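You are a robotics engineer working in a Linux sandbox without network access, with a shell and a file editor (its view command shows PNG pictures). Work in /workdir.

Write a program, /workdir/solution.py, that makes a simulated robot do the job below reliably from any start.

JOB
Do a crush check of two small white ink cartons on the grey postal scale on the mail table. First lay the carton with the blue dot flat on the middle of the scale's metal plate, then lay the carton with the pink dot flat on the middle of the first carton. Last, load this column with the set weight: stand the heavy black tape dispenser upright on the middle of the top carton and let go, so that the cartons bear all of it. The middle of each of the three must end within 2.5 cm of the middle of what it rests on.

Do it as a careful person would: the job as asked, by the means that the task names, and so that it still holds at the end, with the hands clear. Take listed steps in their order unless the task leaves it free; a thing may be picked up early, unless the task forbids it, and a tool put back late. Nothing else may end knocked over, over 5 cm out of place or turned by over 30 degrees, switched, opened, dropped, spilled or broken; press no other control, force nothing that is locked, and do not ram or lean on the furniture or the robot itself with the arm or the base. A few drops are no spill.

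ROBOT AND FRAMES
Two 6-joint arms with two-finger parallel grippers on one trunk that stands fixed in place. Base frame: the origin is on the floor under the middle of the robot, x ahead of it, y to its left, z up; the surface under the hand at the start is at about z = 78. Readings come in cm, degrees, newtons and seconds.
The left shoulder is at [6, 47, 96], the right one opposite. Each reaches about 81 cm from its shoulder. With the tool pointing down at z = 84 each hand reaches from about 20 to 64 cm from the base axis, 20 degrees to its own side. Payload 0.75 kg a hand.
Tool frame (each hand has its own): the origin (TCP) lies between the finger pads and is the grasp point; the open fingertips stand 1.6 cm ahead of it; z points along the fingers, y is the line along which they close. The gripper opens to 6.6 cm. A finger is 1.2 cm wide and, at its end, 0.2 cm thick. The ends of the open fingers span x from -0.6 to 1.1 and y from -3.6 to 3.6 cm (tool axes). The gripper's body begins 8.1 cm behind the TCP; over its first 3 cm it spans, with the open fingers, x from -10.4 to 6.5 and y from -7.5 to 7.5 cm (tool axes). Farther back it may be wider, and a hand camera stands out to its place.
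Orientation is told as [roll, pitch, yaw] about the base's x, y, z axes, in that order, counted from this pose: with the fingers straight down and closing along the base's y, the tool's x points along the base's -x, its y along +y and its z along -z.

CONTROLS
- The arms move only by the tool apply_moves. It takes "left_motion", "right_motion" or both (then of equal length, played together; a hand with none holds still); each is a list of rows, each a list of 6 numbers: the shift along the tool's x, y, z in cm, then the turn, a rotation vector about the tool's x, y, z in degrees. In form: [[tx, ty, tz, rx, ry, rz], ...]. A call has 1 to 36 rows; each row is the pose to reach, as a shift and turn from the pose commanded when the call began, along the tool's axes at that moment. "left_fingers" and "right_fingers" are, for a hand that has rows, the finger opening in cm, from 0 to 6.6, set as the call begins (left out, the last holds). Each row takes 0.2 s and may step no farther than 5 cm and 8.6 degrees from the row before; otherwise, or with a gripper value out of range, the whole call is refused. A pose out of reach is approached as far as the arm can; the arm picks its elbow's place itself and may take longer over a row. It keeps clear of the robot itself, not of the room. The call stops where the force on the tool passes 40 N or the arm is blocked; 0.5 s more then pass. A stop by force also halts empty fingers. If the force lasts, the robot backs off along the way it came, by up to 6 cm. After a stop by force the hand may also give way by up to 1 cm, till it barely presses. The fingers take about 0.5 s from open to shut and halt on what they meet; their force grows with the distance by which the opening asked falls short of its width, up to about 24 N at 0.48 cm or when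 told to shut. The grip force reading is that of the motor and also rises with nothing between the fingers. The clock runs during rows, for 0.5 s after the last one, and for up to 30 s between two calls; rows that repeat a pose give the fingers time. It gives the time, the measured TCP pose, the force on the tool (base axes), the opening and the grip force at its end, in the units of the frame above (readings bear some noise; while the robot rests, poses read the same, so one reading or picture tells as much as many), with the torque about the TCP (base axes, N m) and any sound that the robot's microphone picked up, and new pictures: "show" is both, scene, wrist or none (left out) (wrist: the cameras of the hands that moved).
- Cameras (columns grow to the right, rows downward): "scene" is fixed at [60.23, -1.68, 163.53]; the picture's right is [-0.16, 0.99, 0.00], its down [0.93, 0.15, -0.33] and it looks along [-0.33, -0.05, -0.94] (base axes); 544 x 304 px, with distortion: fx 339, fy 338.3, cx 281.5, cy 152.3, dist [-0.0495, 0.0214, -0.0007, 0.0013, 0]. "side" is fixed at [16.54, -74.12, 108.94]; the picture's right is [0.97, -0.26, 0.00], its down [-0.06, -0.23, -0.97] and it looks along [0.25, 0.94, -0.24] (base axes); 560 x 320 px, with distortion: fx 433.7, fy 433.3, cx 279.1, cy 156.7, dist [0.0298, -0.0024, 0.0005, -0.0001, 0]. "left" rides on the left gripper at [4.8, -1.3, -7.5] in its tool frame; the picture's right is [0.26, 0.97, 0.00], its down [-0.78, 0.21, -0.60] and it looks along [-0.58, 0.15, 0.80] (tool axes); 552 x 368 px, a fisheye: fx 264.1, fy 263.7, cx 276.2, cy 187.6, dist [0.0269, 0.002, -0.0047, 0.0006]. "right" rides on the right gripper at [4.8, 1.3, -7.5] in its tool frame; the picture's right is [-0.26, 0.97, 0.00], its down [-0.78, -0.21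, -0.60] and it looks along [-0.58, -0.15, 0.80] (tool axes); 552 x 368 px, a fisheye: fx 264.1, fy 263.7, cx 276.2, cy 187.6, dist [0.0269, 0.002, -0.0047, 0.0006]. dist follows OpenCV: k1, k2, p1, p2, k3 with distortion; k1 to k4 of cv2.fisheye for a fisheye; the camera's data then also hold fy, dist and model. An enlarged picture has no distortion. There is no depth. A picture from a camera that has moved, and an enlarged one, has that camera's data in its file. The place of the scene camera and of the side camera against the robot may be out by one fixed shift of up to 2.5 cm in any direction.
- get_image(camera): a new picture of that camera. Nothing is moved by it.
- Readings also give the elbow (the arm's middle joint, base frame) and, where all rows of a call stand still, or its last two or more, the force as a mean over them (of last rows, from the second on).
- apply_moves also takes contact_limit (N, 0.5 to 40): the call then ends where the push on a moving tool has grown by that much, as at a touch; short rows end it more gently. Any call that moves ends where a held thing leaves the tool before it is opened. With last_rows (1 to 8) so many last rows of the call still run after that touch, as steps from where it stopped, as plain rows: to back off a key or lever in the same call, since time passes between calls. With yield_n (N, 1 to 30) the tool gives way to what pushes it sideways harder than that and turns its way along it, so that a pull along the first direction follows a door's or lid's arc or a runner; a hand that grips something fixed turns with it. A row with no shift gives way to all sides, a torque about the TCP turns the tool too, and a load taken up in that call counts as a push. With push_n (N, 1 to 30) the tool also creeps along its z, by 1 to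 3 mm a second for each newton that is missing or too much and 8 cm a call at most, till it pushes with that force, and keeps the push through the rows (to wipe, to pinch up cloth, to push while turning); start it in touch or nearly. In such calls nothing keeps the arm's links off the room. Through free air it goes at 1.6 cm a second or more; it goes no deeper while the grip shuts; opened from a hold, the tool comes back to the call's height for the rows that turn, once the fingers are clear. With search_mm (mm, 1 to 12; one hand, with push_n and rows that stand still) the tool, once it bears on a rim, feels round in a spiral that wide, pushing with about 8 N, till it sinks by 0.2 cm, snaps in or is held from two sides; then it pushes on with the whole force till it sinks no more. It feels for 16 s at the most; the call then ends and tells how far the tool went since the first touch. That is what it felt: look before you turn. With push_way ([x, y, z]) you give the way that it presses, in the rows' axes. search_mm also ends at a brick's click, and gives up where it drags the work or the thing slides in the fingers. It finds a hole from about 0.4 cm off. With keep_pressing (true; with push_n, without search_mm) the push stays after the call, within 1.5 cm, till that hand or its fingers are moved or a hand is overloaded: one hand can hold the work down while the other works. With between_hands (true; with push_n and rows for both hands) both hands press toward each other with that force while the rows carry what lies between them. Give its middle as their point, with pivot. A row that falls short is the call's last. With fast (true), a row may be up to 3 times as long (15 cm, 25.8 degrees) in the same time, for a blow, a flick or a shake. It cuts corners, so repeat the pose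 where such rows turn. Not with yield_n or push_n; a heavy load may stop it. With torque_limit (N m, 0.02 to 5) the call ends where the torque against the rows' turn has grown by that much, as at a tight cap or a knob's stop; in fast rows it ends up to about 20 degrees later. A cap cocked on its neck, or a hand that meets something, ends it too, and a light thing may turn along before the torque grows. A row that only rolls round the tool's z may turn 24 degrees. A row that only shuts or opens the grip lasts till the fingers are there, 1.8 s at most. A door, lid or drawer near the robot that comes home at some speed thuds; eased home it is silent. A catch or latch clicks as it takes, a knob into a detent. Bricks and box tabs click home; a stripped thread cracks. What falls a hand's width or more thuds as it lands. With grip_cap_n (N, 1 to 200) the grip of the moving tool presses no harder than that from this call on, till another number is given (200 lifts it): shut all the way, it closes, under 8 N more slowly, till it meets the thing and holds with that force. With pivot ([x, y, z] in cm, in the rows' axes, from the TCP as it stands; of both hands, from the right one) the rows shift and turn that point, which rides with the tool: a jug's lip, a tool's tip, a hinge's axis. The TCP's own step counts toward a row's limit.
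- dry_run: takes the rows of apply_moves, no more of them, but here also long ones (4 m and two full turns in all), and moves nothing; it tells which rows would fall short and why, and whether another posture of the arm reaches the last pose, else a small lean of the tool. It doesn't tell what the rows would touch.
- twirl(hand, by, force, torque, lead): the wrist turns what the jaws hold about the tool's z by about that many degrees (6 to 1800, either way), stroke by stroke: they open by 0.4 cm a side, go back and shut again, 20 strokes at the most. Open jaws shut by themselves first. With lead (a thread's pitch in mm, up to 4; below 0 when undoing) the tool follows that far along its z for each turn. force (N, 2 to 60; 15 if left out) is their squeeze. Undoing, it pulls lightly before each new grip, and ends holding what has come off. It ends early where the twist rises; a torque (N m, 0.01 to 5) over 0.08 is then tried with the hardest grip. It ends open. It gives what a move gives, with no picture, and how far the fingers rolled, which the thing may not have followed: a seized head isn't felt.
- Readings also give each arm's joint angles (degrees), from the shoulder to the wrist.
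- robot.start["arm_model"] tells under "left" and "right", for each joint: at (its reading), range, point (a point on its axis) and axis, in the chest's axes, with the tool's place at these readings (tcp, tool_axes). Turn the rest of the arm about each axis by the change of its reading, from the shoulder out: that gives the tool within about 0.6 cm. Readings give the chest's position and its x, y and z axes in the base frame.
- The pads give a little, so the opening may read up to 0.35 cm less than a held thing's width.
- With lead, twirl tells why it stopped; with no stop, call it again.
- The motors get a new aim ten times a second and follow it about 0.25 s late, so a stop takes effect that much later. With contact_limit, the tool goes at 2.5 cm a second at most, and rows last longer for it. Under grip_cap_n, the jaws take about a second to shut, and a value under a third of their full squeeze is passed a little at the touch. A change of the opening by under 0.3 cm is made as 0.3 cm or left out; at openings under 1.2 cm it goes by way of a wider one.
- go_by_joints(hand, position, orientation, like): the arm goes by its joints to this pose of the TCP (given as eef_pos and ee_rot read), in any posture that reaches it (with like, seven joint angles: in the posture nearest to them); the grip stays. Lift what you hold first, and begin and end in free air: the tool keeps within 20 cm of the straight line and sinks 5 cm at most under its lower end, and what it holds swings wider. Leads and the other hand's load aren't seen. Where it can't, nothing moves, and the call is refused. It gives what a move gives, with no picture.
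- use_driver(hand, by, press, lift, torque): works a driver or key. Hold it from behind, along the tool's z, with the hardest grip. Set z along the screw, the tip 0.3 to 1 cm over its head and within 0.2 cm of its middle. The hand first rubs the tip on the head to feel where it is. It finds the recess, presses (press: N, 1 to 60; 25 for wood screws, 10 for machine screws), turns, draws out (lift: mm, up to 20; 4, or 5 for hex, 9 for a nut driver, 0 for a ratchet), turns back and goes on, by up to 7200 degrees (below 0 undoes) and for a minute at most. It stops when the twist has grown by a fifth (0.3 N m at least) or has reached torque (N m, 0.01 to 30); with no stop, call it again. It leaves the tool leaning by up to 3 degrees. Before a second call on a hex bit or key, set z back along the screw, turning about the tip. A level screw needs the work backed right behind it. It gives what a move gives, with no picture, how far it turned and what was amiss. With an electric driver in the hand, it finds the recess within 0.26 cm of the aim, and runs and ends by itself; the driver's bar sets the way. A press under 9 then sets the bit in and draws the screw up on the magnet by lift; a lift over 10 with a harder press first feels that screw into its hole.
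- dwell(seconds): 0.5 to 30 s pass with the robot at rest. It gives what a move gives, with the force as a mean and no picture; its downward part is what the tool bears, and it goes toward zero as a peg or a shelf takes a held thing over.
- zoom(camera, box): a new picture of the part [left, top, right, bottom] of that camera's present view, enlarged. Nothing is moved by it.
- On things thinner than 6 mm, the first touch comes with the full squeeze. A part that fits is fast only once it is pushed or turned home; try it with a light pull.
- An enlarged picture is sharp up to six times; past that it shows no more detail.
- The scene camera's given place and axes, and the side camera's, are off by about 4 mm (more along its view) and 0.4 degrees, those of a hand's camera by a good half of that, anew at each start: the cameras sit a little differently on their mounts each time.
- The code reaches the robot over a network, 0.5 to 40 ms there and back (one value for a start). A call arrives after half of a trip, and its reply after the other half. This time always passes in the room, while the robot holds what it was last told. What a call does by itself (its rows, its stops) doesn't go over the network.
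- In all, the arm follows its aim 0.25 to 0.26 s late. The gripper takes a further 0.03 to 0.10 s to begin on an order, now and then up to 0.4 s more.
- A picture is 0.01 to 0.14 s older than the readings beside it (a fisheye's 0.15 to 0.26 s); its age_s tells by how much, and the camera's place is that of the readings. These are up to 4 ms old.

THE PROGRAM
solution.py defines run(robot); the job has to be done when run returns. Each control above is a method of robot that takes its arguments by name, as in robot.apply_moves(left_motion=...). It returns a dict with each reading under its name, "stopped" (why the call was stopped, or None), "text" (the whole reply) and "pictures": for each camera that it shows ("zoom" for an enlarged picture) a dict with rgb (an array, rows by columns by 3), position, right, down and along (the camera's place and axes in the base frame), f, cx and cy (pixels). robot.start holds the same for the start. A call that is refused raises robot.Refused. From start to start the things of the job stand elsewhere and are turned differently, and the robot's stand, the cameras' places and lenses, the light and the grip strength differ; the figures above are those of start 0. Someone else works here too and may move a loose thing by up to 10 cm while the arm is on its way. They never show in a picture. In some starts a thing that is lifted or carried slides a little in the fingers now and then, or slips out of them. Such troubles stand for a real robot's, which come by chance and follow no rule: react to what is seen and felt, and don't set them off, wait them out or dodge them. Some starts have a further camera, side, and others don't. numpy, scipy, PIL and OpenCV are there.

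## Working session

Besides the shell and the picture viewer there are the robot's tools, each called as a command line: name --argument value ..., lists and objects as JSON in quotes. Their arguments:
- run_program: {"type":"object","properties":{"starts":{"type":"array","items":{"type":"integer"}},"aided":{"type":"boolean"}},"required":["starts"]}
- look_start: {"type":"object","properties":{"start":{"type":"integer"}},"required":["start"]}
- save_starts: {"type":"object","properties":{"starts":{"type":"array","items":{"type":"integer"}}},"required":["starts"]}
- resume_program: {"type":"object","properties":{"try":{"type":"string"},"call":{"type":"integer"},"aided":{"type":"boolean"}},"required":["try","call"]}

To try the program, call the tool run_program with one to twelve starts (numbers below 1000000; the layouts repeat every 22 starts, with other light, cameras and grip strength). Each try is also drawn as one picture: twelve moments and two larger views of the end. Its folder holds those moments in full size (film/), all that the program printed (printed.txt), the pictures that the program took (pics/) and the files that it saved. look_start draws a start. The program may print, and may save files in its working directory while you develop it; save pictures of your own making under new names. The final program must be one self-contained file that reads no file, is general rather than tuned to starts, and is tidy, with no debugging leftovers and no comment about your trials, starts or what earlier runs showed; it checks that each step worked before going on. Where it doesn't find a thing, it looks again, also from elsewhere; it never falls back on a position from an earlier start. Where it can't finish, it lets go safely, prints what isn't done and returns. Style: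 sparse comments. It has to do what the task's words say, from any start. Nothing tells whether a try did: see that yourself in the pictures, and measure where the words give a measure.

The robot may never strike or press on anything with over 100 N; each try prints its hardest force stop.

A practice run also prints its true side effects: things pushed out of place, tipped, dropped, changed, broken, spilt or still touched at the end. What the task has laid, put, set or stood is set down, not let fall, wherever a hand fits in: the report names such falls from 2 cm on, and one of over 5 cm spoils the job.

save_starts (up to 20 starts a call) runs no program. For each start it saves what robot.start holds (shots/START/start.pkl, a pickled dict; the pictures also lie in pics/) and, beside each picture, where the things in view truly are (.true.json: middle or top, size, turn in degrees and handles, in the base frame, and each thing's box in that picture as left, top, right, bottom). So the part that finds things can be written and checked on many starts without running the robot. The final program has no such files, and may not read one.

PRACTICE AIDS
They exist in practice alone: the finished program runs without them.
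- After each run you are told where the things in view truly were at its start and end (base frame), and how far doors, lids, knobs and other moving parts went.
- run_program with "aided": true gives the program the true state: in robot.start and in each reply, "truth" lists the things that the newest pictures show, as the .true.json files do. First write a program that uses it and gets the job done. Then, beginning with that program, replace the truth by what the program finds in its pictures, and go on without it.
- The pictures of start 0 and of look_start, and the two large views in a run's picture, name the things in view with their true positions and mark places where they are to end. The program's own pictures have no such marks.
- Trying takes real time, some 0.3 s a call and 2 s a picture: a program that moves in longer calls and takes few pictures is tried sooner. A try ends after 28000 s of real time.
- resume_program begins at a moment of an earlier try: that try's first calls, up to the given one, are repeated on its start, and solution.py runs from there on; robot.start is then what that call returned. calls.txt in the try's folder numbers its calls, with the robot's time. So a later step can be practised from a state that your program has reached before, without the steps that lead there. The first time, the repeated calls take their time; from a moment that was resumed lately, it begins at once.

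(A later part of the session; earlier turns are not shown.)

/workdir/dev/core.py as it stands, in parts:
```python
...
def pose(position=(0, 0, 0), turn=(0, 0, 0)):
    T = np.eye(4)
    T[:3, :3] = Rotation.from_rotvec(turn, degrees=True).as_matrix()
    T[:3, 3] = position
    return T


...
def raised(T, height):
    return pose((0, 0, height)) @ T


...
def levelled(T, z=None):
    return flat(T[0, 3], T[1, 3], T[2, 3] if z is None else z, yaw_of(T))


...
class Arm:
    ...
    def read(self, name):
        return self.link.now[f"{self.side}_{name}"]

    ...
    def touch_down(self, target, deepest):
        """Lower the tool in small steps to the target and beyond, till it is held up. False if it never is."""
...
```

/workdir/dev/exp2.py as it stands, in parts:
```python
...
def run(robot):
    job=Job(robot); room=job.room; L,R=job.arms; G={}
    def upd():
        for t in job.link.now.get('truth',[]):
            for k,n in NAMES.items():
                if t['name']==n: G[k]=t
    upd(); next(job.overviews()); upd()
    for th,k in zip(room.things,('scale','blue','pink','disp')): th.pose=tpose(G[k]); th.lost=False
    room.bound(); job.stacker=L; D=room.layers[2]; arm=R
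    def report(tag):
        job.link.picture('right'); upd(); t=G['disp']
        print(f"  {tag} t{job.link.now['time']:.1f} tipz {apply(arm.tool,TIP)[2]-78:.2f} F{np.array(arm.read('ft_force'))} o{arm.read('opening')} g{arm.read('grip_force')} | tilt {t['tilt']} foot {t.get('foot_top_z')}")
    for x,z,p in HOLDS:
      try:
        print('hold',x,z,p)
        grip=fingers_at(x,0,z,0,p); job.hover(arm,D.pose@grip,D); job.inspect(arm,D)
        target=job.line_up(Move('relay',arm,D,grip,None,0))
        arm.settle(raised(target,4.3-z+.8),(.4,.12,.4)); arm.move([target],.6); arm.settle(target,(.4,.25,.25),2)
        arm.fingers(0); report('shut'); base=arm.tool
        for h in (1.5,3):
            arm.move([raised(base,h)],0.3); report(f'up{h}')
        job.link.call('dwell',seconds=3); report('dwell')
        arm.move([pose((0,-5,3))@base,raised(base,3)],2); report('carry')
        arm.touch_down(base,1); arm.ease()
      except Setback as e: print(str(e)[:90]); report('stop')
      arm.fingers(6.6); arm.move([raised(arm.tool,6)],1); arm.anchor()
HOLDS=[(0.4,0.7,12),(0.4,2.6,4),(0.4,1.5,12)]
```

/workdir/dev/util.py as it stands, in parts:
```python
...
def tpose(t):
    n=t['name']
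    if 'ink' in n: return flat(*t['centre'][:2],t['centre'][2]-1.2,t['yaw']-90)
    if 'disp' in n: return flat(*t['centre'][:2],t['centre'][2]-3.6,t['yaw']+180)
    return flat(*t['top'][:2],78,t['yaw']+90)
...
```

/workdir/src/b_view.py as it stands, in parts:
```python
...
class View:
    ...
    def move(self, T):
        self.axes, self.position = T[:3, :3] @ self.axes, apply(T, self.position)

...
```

run_program --starts '[1,2]' --aided true

```text
start 1: the program ran to its end; ended at 125 s after 90 calls; force stops 0; side effects: none; picture: runs/013_start1/film.png
truly, at the start (base frame, cm): cyan ink box middle [39.9, -10.4, 79.2], turned 90.0 degrees; postal scale pan top [51.0, 17.0, 82.4], turned -90.0 degrees; magenta ink box middle [47.9, 0.1, 79.2], turned 90.0 degrees; tape dispenser middle [37.1, -21.3, 81.6], turned -180.0 degrees; postal scale unit switch middle [38.8, 10.0, 81.5], turned to -7.0 degrees (shut -7.0, open 7.0); disc duplicator check button middle [64.7, -17.3, 95.5], slid to -0.0 (shut 0.0, open 0.2); postal scale tare button middle [38.8, 22.2, 81.3], slid to -0.0 (shut 0.0, open 0.2); disc duplicator copy button middle [64.7, -14.0, 95.5], slid to -0.0 (shut 0.0, open 0.2); blunt pencil middle [52.0, -30.2, 78.4], turned -93.0 degrees; postal scale power button middle [38.8, 24.8, 81.3], slid to -0.0 (shut 0.0, open 0.2); blunt pencil middle [55.0, -30.2, 78.4], turned -84.0 degrees; scale pan middle [51.0, 17.0, 82.1], slid to 0.05 (shut -0.1, open 0.7); postal scale middle [48.0, 17.0, 79.5], turned -90.0 degrees; disc duplicator power switch middle [69.0, -17.0, 98.5], turned to -7.0 degrees (shut -7.0, open 7.0); duplicator master tray middle [70.7, -11.0, 87.3], slid to 0.0 (shut 0.0, open 14.5); duplicator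 copy tray middle [70.7, -11.0, 80.5], slid to 0.0 (shut 0.0, open 14.5)
truly, at the end (base frame, cm): cyan ink box middle [39.9, -10.4, 79.2], turned 90.0 degrees; postal scale pan top [51.0, 17.0, 82.4], turned -90.0 degrees; magenta ink box middle [47.9, 0.1, 79.2], turned 90.0 degrees; tape dispenser middle [37.0, -21.0, 81.6], turned 180.0 degrees; blunt pencil middle [52.0, -30.2, 78.4], turned -93.0 degrees; blunt pencil middle [55.0, -30.2, 78.4], turned -84.0 degrees; disc duplicator check button middle [64.7, -17.3, 95.5], slid to -0.0 (shut 0.0, open 0.2); disc duplicator copy button middle [64.7, -14.0, 95.5], slid to -0.0 (shut 0.0, open 0.2); mail table far left drawer middle [48.3, -2.3, 65.6], slid to 0.0 (shut 0.0, open 35.2); postal scale unit switch middle [38.8, 10.0, 81.5], turned to -7.0 degrees (shut -7.0, open 7.0); disc duplicator power switch middle [69.0, -17.0, 98.5], turned to -7.0 degrees (shut -7.0, open 7.0); postal scale power button middle [38.8, 24.8, 81.3], slid to -0.0 (shut 0.0, open 0.2); coaster heat press power switch middle [55.5, -49.0, 80.1], turned to -7.0 degrees (shut -7.0, open 7.0); duplicator master tray middle [70.7, -11.0, 87.3], slid to 0.0 (shut 0.0, open 14.5); duplicator copy tray middle [70.7, -11.0, 80.5], slid to 0.0 (shut 0.0, open 14.5); postal scale tare button middle [38.8, 22.2, 81.3], slid to -0.0 (shut 0.0, open 0.2)
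truly, parts that move: postal scale unit switch turns from -7 (shut) to 7 (open) degrees: -7 at the start, -7 to -7 on the way, -7 at the end; disc duplicator check button slides from 0 (shut) to 2 (open) mm: -0 at the start, -0 to -0 on the way, -0 at the end; postal scale tare button slides from 0 (shut) to 2 (open) mm: -0 at the start, -0 to -0 on the way, -0 at the end; disc duplicator copy button slides from 0 (shut) to 2 (open) mm: -0 at the start, -0 to -0 on the way, -0 at the end; postal scale power button slides from 0 (shut) to 2 (open) mm: -0 at the start, -0 to -0 on the way, -0 at the end; scale pan slides from -1 (shut) to 7 (open) mm: 0.5 at the start, 0.5 to 0.5 on the way, 0.5 at the end; disc duplicator power switch turns from -7 (shut) to 7 (open) degrees: -7 at the start, -7 to -7 on the way, -7 at the end; duplicator master tray slides from 0 (shut) to 145 (open) mm: 0 at the start, 0 to 0 on the way, 0 at the end
hold 0.4 0.7 12
  shut t23.3 tipz 0.58 F[3.2 2.8 7.5] o5.78 g32.9 | tilt 0 foot [78.0, 85.2]
  up1.5 t25.9 tipz 0.85 F[  1.4   0.9 -17.1] o5.78 g32.9 | tilt 2 foot [78.0, 85.7]
  up3 t29.2 tipz 3.71 F[  3.    2.2 -15.1] o5.78 g33.5 | tilt 0 foot [81.1, 88.3]
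  dwell t32.8 tipz 3.86 F[  2.    1.1 -15.2] o5.78 g33.2 | tilt 0 foot [81.2, 88.4]
  carry t34.9 tipz 3.53 F[-10.2 -12.3  -5.1] o5.78 g33.3 | tilt 0 foot [80.9, 88.1]
hold 0.4 2.6 4
  shut t63.6 tipz 2.53 F[4.  3.  9.7] o5.78 g32.9 | tilt 0 foot [78.0, 85.2]
  up1.5 t66.2 tipz 3.39 F[  1.1   0.3 -17.6] o5.78 g33.2 | tilt 1 foot [78.7, 86.1]
  up3 t69.1 tipz 5.54 F[  2.6   0.6 -15.7] o5.78 g33.5 | tilt 0 foot [80.9, 88.2]
  dwell t72.7 tipz 5.69 F[  3.3   3.2 -14.6] o5.78 g33.5 | tilt 0 foot [81.1, 88.3]
  carry t74.8 tipz 5.23 F[-12.3 -11.4  -5.5] o5.78 g32.5 | tilt 0 foot [80.6, 87.9]
hold 0.4 1.5 12
  shut t100.1 tipz 1.32 F[ 1.7  3.3 10.7] o5.78 g33.0 | tilt 0 foot [78.0, 85.2]
  up1.5 t102.7 tipz 2.06 F[ -0.7  -1.4 -18. ] o5.78 g32.7 | tilt 1 foot [78.5, 86.0]
  up3 t105.7 tipz 4.28 F[ -0.9  -0.6 -17.8] o5.78 g33.4 | tilt 0 foot [80.9, 88.1]
  dwell t109.2 tipz 4.44 F[  0.6   0.5 -17.1] o5.78 g33.2 | tilt 0 foot [81.0, 88.3]
  carry t111.4 tipz 4.11 F[-10.4 -11.5  -4.1] o5.78 g33.0 | tilt 0 foot [80.7, 88.0]

start 2: the program ran to its end; ended at 120 s after 87 calls; force stops 0; side effects: none; picture: runs/013_start2/film.png
truly, at the start (base frame, cm): cyan ink box middle [33.7, -7.9, 79.2], turned 90.0 degrees; postal scale pan top [51.0, 17.0, 82.4], turned -90.0 degrees; magenta ink box middle [56.2, 2.2, 79.2], turned 90.0 degrees; tape dispenser middle [39.2, -20.2, 81.6], turned -180.0 degrees; postal scale unit switch middle [38.8, 10.0, 81.5], turned to -7.0 degrees (shut -7.0, open 7.0); postal scale tare button middle [38.8, 22.2, 81.3], slid to -0.0 (shut 0.0, open 0.2); postal scale power button middle [38.8, 24.8, 81.3], slid to -0.0 (shut 0.0, open 0.2); scale pan middle [51.0, 17.0, 82.1], slid to 0.05 (shut -0.1, open 0.7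); postal scale middle [48.0, 17.0, 79.5], turned -90.0 degrees; disc duplicator copy button middle [64.7, -14.0, 95.5], slid to -0.0 (shut 0.0, open 0.2); disc duplicator check button middle [64.7, -17.3, 95.5], slid to -0.0 (shut 0.0, open 0.2); blunt pencil middle [52.0, -30.2, 78.4], turned -93.0 degrees; label printer print button middle [71.6, 18.0, 86.8], slid to -0.0 (shut 0.0, open 0.2); disc duplicator power switch middle [69.0, -17.0, 98.5], turned to -7.0 degrees (shut -7.0, open 7.0); mail table far left drawer middle [48.3, -2.3, 65.6], slid to 0.0 (shut 0.0, open 35.2)
truly, at the end (base frame, cm): cyan ink box middle [33.7, -7.9, 79.2], turned 90.0 degrees; postal scale pan top [51.0, 17.0, 82.4], turned -90.0 degrees; magenta ink box middle [56.2, 2.2, 79.2], turned 90.0 degrees; tape dispenser middle [39.4, -20.4, 81.6], turned -180.0 degrees; blunt pencil middle [52.0, -30.2, 78.4], turned -93.0 degrees; blunt pencil middle [55.0, -30.2, 78.4], turned -84.0 degrees; disc duplicator check button middle [64.7, -17.3, 95.5], slid to -0.0 (shut 0.0, open 0.2); disc duplicator copy button middle [64.7, -14.0, 95.5], slid to -0.0 (shut 0.0, open 0.2); mail table far left drawer middle [48.3, -2.3, 65.6], slid to 0.0 (shut 0.0, open 35.2); disc duplicator power switch middle [69.0, -17.0, 98.5], turned to -7.0 degrees (shut -7.0, open 7.0); postal scale unit switch middle [38.8, 10.0, 81.5], turned to -7.0 degrees (shut -7.0, open 7.0); duplicator master tray middle [70.7, -11.0, 87.3], slid to 0.0 (shut 0.0, open 14.5); duplicator copy tray middle [70.7, -11.0, 80.5], slid to 0.0 (shut 0.0, open 14.5); coaster heat press power switch middle [55.5, -49.0, 80.1], turned to -7.0 degrees (shut -7.0, open 7.0); postal scale power button middle [38.8, 24.8,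 81.3], slid to -0.0 (shut 0.0, open 0.2); postal scale tare button middle [38.8, 22.2, 81.3], slid to -0.0 (shut 0.0, open 0.2)
truly, parts that move: postal scale unit switch turns from -7 (shut) to 7 (open) degrees: -7 at the start, -7 to -7 on the way, -7 at the end; postal scale tare button slides from 0 (shut) to 2 (open) mm: -0 at the start, -0 to -0 on the way, -0 at the end; postal scale power button slides from 0 (shut) to 2 (open) mm: -0 at the start, -0 to -0 on the way, -0 at the end; scale pan slides from -1 (shut) to 7 (open) mm: 0.5 at the start, 0.5 to 0.5 on the way, 0.5 at the end; disc duplicator copy button slides from 0 (shut) to 2 (open) mm: -0 at the start, -0 to -0 on the way, -0 at the end; disc duplicator check button slides from 0 (shut) to 2 (open) mm: -0 at the start, -0 to -0 on the way, -0 at the end; label printer print button slides from 0 (shut) to 2 (open) mm: -0 at the start, -0 to -0 on the way, -0 at the end; disc duplicator power switch turns from -7 (shut) to 7 (open) degrees: -7 at the start, -7 to -7 on the way, -7 at the end
hold 0.4 0.7 12
  shut t21.7 tipz 0.52 F[2.9 3.1 9.4] o5.76 g33.2 | tilt 0 foot [78.0, 85.2]
  up1.5 t24.2 tipz 0.71 F[  0.4   0.4 -16.5] o5.76 g33.1 | tilt 1 foot [78.0, 85.6]
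  up3 t27.6 tipz 3.34 F[ -0.2   0.1 -17.4] o5.76 g33.1 | tilt 1 foot [80.7, 88.1]
  dwell t31.1 tipz 3.52 F[  2.    2.4 -16.4] o5.76 g32.7 | tilt 1 foot [80.9, 88.3]
  carry t33.3 tipz 3.47 F[-12.6 -11.3  -4.2] o5.76 g33.0 | tilt 1 foot [80.8, 88.2]
hold 0.4 2.6 4
  shut t59.9 tipz 2.49 F[ 4.9  3.1 10.4] o5.76 g32.5 | tilt 0 foot [78.0, 85.2]
  up1.5 t62.5 tipz 3.37 F[  4.    2.9 -16.5] o5.76 g33.2 | tilt 1 foot [78.8, 86.2]
  up3 t65.4 tipz 5.55 F[  6.7   5.4 -15.1] o5.76 g32.6 | tilt 0 foot [81.0, 88.3]
  dwell t69.0 tipz 5.68 F[  6.2   4.3 -14.8] o5.76 g33.3 | tilt 0 foot [81.2, 88.4]
  carry t71.1 tipz 5.13 F[-12.9 -11.4  -4.5] o5.76 g33.0 | tilt 0 foot [80.6, 87.9]
hold 0.4 1.5 12
  shut t96.3 tipz 1.25 F[ 3.   2.9 10.4] o5.76 g33.1 | tilt 0 foot [78.0, 85.2]
  up1.5 t98.9 tipz 1.77 F[  0.3  -0.3 -18.1] o5.76 g32.8 | tilt 2 foot [78.3, 85.9]
  up3 t102.0 tipz 4.28 F[  0.1   1.7 -16.8] o5.76 g32.8 | tilt 1 foot [80.2, 87.7]
  dwell t105.6 tipz 4.47 F[  2.4   2.7 -15.5] o5.76 g33.1 | tilt 1 foot [80.4, 87.9]
  carry t107.7 tipz 3.93 F[-12.3 -11.6  -3.9] o5.76 g33.0 | tilt 1 foot [79.6, 87.1]
```

```bash
cd /workdir; python - <<'E'
p='dev/exp2.py'; s=open(p).read()
a=s.index("        for h in (1.5,3):"); b=s.index("        arm.touch_down(base,1)")
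s=s[:a]+'''        for dy,h,pace in steps:
            arm.move([pose((0,dy,h))@base],pace); report(f'y{dy} up{h} pace{pace}')
        arm.move([raised(tpose(G['disp'])@inv(levelled(tpose(G['disp']),78)),0)@base if 0 else raised(arm.tool,1.2-(G['disp']['foot_top_z'][0]-78))],.4)
'''+s[b:]
s=s.replace("for x,z,p in HOLDS:","for x,z,p,steps in HOLDS:").replace("report('shut'); ","")
s=s[:s.index("HOLDS=")]+"HOLDS=[(0.4,0.7,12,[(0,3,.3),(0,7,.3),(-8,7,1),(0,7,2)]),(0.4,0.7,12,[(0,1.5,.3),(0,3,.3),(0,6,2)]),(0.4,0.7,12,[(0,2,.7),(0,3.5,.3)]),(0.4,0.7,12,[(0,2,.7),(0,3.5,2)])]\n"
open(p,'w').write(s)
E
```

```text
(no output)
```

run_program --starts '[1,0]' --aided true

```text
start 1: the program ran to its end; ended at 139 s after 91 calls; force stops 0; side effects: none; picture: runs/014_start1/film.png
truly, at the start (base frame, cm): cyan ink box middle [39.9, -10.4, 79.2], turned 90.0 degrees; postal scale pan top [51.0, 17.0, 82.4], turned -90.0 degrees; magenta ink box middle [47.9, 0.1, 79.2], turned 90.0 degrees; tape dispenser middle [37.1, -21.3, 81.6], turned -180.0 degrees; postal scale unit switch middle [38.8, 10.0, 81.5], turned to -7.0 degrees (shut -7.0, open 7.0); disc duplicator check button middle [64.7, -17.3, 95.5], slid to -0.0 (shut 0.0, open 0.2); postal scale tare button middle [38.8, 22.2, 81.3], slid to -0.0 (shut 0.0, open 0.2); disc duplicator copy button middle [64.7, -14.0, 95.5], slid to -0.0 (shut 0.0, open 0.2); blunt pencil middle [52.0, -30.2, 78.4], turned -93.0 degrees; postal scale power button middle [38.8, 24.8, 81.3], slid to -0.0 (shut 0.0, open 0.2); blunt pencil middle [55.0, -30.2, 78.4], turned -84.0 degrees; scale pan middle [51.0, 17.0, 82.1], slid to 0.05 (shut -0.1, open 0.7); postal scale middle [48.0, 17.0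, 79.5], turned -90.0 degrees; disc duplicator power switch middle [69.0, -17.0, 98.5], turned to -7.0 degrees (shut -7.0, open 7.0); duplicator master tray middle [70.7, -11.0, 87.3], slid to 0.0 (shut 0.0, open 14.5); duplicator copy tray middle [70.7, -11.0, 80.5], slid to 0.0 (shut 0.0, open 14.5)
truly, at the end (base frame, cm): cyan ink box middle [39.9, -10.4, 79.2], turned 90.0 degrees; postal scale pan top [51.0, 17.0, 82.4], turned -90.0 degrees; magenta ink box middle [47.9, 0.1, 79.2], turned 90.0 degrees; tape dispenser middle [37.2, -21.1, 81.6], turned -180.0 degrees; blunt pencil middle [52.0, -30.2, 78.4], turned -93.0 degrees; blunt pencil middle [55.0, -30.2, 78.4], turned -84.0 degrees; disc duplicator check button middle [64.7, -17.3, 95.5], slid to -0.0 (shut 0.0, open 0.2); disc duplicator copy button middle [64.7, -14.0, 95.5], slid to -0.0 (shut 0.0, open 0.2); mail table far left drawer middle [48.3, -2.3, 65.6], slid to 0.0 (shut 0.0, open 35.2); postal scale unit switch middle [38.8, 10.0, 81.5], turned to -7.0 degrees (shut -7.0, open 7.0); disc duplicator power switch middle [69.0, -17.0, 98.5], turned to -7.0 degrees (shut -7.0, open 7.0); coaster heat press power switch middle [55.5, -49.0, 80.1], turned to -7.0 degrees (shut -7.0, open 7.0); postal scale power button middle [38.8, 24.8, 81.3], slid to -0.0 (shut 0.0, open 0.2); duplicator master tray middle [70.7, -11.0, 87.3], slid to 0.0 (shut 0.0, open 14.5); duplicator copy tray middle [70.7, -11.0, 80.5], slid to 0.0 (shut 0.0, open 14.5); postal scale tare button middle [38.8, 22.2, 81.3], slid to -0.0 (shut 0.0, open 0.2)
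truly, parts that move: postal scale unit switch turns from -7 (shut) to 7 (open) degrees: -7 at the start, -7 to -7 on the way, -7 at the end; disc duplicator check button slides from 0 (shut) to 2 (open) mm: -0 at the start, -0 to -0 on the way, -0 at the end; postal scale tare button slides from 0 (shut) to 2 (open) mm: -0 at the start, -0 to -0 on the way, -0 at the end; disc duplicator copy button slides from 0 (shut) to 2 (open) mm: -0 at the start, -0 to -0 on the way, -0 at the end; postal scale power button slides from 0 (shut) to 2 (open) mm: -0 at the start, -0 to -0 on the way, -0 at the end; scale pan slides from -1 (shut) to 7 (open) mm: 0.5 at the start, 0.5 to 0.5 on the way, 0.5 at the end; disc duplicator power switch turns from -7 (shut) to 7 (open) degrees: -7 at the start, -7 to -7 on the way, -7 at the end; duplicator master tray slides from 0 (shut) to 145 (open) mm: 0 at the start, 0 to 0 on the way, 0 at the end
hold 0.4 0.7 12
  y0 up3 pace0.3 t27.2 tipz 2.40 F[ -0.9  -0.8 -17.5] o5.78 g33.2 | tilt 2 foot [79.5, 87.2]
  y0 up7 pace0.3 t32.1 tipz 7.61 F[ -0.6  -0.6 -17.7] o5.78 g33.5 | tilt 0 foot [84.9, 92.2]
  y-8 up7 pace1 t35.1 tipz 7.94 F[ 13.6  10.9 -10.3] o5.78 g32.6 | tilt 1 foot [85.1, 92.5]
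  y0 up7 pace2 t37.2 tipz 7.51 F[-11.4 -11.5  -6.8] o5.78 g32.8 | tilt 0 foot [84.8, 92.1]
hold 0.4 0.7 12
  y0 up1.5 pace0.3 t66.0 tipz 1.29 F[  0.6  -0.3 -17.5] o5.78 g33.4 | tilt 2 foot [78.4, 86.0]
  y0 up3 pace0.3 t69.1 tipz 3.71 F[  3.1   2.6 -14.4] o5.78 g32.9 | tilt 0 foot [81.0, 88.2]
  y0 up6 pace2 t70.5 tipz 6.62 F[ -1.1  -1.1 -17.2] o5.78 g32.9 | tilt 0 foot [83.8, 91.1]
hold 0.4 0.7 12
  y0 up2 pace0.7 t96.8 tipz 1.72 F[ -1.1  -2.3 -18.2] o5.78 g33.0 | tilt 1 foot [79.0, 86.5]
  y0 up3.5 pace0.3 t99.9 tipz 4.15 F[ -2.1  -1.1 -18.1] o5.78 g33.1 | tilt 0 foot [81.5, 88.7]
hold 0.4 0.7 12
  y0 up2 pace0.7 t125.2 tipz 1.74 F[ -2.2  -1.5 -17.7] o5.78 g32.7 | tilt 1 foot [78.9, 86.5]
  y0 up3.5 pace2 t126.5 tipz 4.07 F[ -0.6  -1.6 -16.9] o5.78 g32.8 | tilt 0 foot [81.4, 88.6]

start 0: the program ran to its end; ended at 138 s after 92 calls; force stops 0; side effects: none; picture: runs/014_start0/film.png
truly, at the start (base frame, cm): cyan ink box middle [38.6, -12.2, 79.2], turned 90.0 degrees; postal scale pan top [51.0, 12.0, 82.4], turned -90.0 degrees; magenta ink box middle [36.0, -4.0, 79.2], turned 90.0 degrees; tape dispenser middle [39.5, -29.1, 81.6], turned -180.0 degrees; postal scale unit switch middle [38.8, 5.0, 81.5], turned to -7.0 degrees (shut -7.0, open 7.0); postal scale tare button middle [38.8, 17.2, 81.3], slid to -0.0 (shut 0.0, open 0.2); disc duplicator check button middle [64.7, -22.3, 95.5], slid to -0.0 (shut 0.0, open 0.2); disc duplicator copy button middle [64.7, -19.0, 95.5], slid to -0.0 (shut 0.0, open 0.2); postal scale power button middle [38.8, 19.8, 81.3], slid to -0.0 (shut 0.0, open 0.2); disc duplicator power switch middle [69.0, -22.0, 98.5], turned to -7.0 degrees (shut -7.0, open 7.0); scale pan middle [51.0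, 12.0, 82.1], slid to 0.05 (shut -0.1, open 0.7); postal scale middle [48.0, 12.0, 79.5], turned -90.0 degrees; blunt pencil middle [52.0, -35.2, 78.4], turned -93.0 degrees; blunt pencil middle [55.0, -35.2, 78.4], turned -84.0 degrees; duplicator master tray middle [70.7, -16.0, 87.3], slid to 0.0 (shut 0.0, open 14.5); disc duplicator middle [75.5, -16.0, 88.0], turned -90.0 degrees
truly, at the end (base frame, cm): cyan ink box middle [38.6, -12.2, 79.2], turned 90.0 degrees; postal scale pan top [51.0, 12.0, 82.4], turned -90.0 degrees; magenta ink box middle [36.0, -4.0, 79.2], turned 90.0 degrees; tape dispenser middle [39.8, -28.9, 81.6], turned -179.0 degrees; blunt pencil middle [52.0, -35.2, 78.4], turned -93.0 degrees; blunt pencil middle [55.0, -35.2, 78.4], turned -84.0 degrees; disc duplicator check button middle [64.7, -22.3, 95.5], slid to -0.0 (shut 0.0, open 0.2); disc duplicator copy button middle [64.7, -19.0, 95.5], slid to -0.0 (shut 0.0, open 0.2); coaster heat press power switch middle [55.5, -54.0, 80.1], turned to -7.0 degrees (shut -7.0, open 7.0); mail table far left drawer middle [48.3, -7.2, 65.6], slid to 0.0 (shut 0.0, open 35.2); disc duplicator power switch middle [69.0, -22.0, 98.5], turned to -7.0 degrees (shut -7.0, open 7.0); duplicator master tray middle [70.7, -16.0, 87.3], slid to 0.0 (shut 0.0, open 14.5); duplicator copy tray middle [70.7, -16.0, 80.5], slid to 0.0 (shut 0.0, open 14.5); coaster with transfer middle [40.0, -61.0, 78.2], turned -85.0 degrees; postal scale unit switch middle [38.8, 5.0, 81.5], turned to -7.0 degrees (shut -7.0, open 7.0); postal scale power button middle [38.8, 19.8, 81.3], slid to -0.0 (shut 0.0, open 0.2)
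truly, parts that move: postal scale unit switch turns from -7 (shut) to 7 (open) degrees: -7 at the start, -7 to -7 on the way, -7 at the end; postal scale tare button slides from 0 (shut) to 2 (open) mm: -0 at the start, -0 to -0 on the way, -0 at the end; disc duplicator check button slides from 0 (shut) to 2 (open) mm: -0 at the start, -0 to -0 on the way, -0 at the end; disc duplicator copy button slides from 0 (shut) to 2 (open) mm: -0 at the start, -0 to -0 on the way, -0 at the end; postal scale power button slides from 0 (shut) to 2 (open) mm: -0 at the start, -0 to -0 on the way, -0 at the end; disc duplicator power switch turns from -7 (shut) to 7 (open) degrees: -7 at the start, -7 to -7 on the way, -7 at the end; scale pan slides from -1 (shut) to 7 (open) mm: 0.5 at the start, 0.5 to 0.5 on the way, 0.5 at the end; duplicator master tray slides from 0 (shut) to 145 (open) mm: 0 at the start, 0 to 0 on the way, 0 at the end
hold 0.4 0.7 12
  y0 up3 pace0.3 t26.3 tipz 2.40 F[ -0.2  -1.2 -17.9] o5.78 g23.9 | tilt 1 foot [79.7, 87.3]
  y0 up7 pace0.3 t31.2 tipz 7.55 F[  0.9   0.5 -17.4] o5.78 g24.0 | tilt 1 foot [84.9, 92.3]
  y-8 up7 pace1 t34.4 tipz 7.70 F[ 17.2   6.9 -11.1] o5.78 g23.9 | tilt 1 foot [85.0, 92.5]
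  y0 up7 pace2 t36.5 tipz 7.46 F[-13.5  -8.9  -6.1] o5.78 g23.6 | tilt 1 foot [84.8, 92.2]
hold 0.4 0.7 12
  y0 up1.5 pace0.3 t65.2 tipz 1.38 F[ -0.2  -0.3 -19.1] o5.78 g24.3 | tilt 1 foot [78.6, 86.0]
  y0 up3 pace0.3 t68.1 tipz 3.72 F[  0.4  -1.  -18.2] o5.78 g24.3 | tilt 0 foot [81.0, 88.3]
  y0 up6 pace2 t69.5 tipz 6.69 F[  0.    1.3 -18.8] o5.78 g23.7 | tilt 0 foot [84.0, 91.3]
hold 0.4 0.7 12
  y0 up2 pace0.7 t95.4 tipz 2.09 F[ -0.5  -0.5 -19.1] o5.78 g24.2 | tilt 1 foot [79.3, 86.7]
  y0 up3.5 pace0.3 t98.4 tipz 4.08 F[  0.6  -0.6 -18.3] o5.78 g23.8 | tilt 0 foot [81.4, 88.6]
hold 0.4 0.7 12
  y0 up2 pace0.7 t124.5 tipz 1.97 F[ -0.8  -0.4 -18.8] o5.78 g24.0 | tilt 1 foot [79.2, 86.6]
  y0 up3.5 pace2 t125.8 tipz 4.23 F[  1.5   0.3 -18.7] o5.78 g24.0 | tilt 0 foot [81.5, 88.8]
```

```bash
cd /workdir; ls runs/011_start1 runs/011_start1/film; grep -E "^ *(108|110|111|112|137|138|139) " runs/011_start1/calls.txt | cut -c1-900; echo; tail -22 runs/014_start1/calls.txt | head -12 | cut -c1-420
```

```text
runs/011_start1:
calls.txt
film
film.png
log.txt
pics
printed.txt
solution.py
views.pkl

runs/011_start1/film:
00_0s.png
01_36s.png
02_58s.png
03_83s.png
04_108s.png
05_142s.png
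06_167s.png
07_211s.png
08_270s.png
09_336s.png
10_397s.png
11_474s.png
108 193.5 s apply_moves
110 195.6 s apply_moves
111 197.2 s apply_moves
112 198.9 s apply_moves
137 240.4 s apply_moves
138 241.9 s apply_moves
139 245.2 s apply_moves

70 107.8 s apply_moves
71 109.6 s apply_moves
72 112.3 s apply_moves
73 114.2 s apply_moves
74 114.3 s get_image
75 117.5 s apply_moves
76 117.6 s zoom
77 119.0 s apply_moves
78 121.9 s apply_moves
79 123.7 s apply_moves
80 125.2 s apply_moves
81 125.2 s get_image
```

```bash
cd /workdir; ls; ls src dev; wc -l src/*.py; cat solution.py; cat dev/build.sh
```

```text
dev
pics
runs
shots
solution.py
src
start0
dev:
__pycache__
build.sh
cam.py
collect.py
core.py
data.py
dviews.pkl
exp.py
exp2.py
kin.py
lg.sh
lib0.py
m1.png
m2.png
mont.py
mp.py
src_ctx1
summ.py
t0.py
t1.py
t2.py
t3.py
t4.py
t5.py
t6.py
t7.py
t_lay.py
t_plan.py
t_sc.py
t_scene.py
t_wr.py
util.py
wrap.py

src:
a_geom.py
b_view.py
c_things.py
d_find.py
e_arm.py
f_plan.py
g_job.py
  112 src/a_geom.py
   82 src/b_view.py
  242 src/c_things.py
  143 src/d_find.py
  277 src/e_arm.py
  186 src/f_plan.py
  430 src/g_job.py
 1472 total
import sys; sys.path.insert(0,'/workdir/dev'); from exp2 import run
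cd /workdir/src; cat [a-z]_*.py > ../dev/core.py
```

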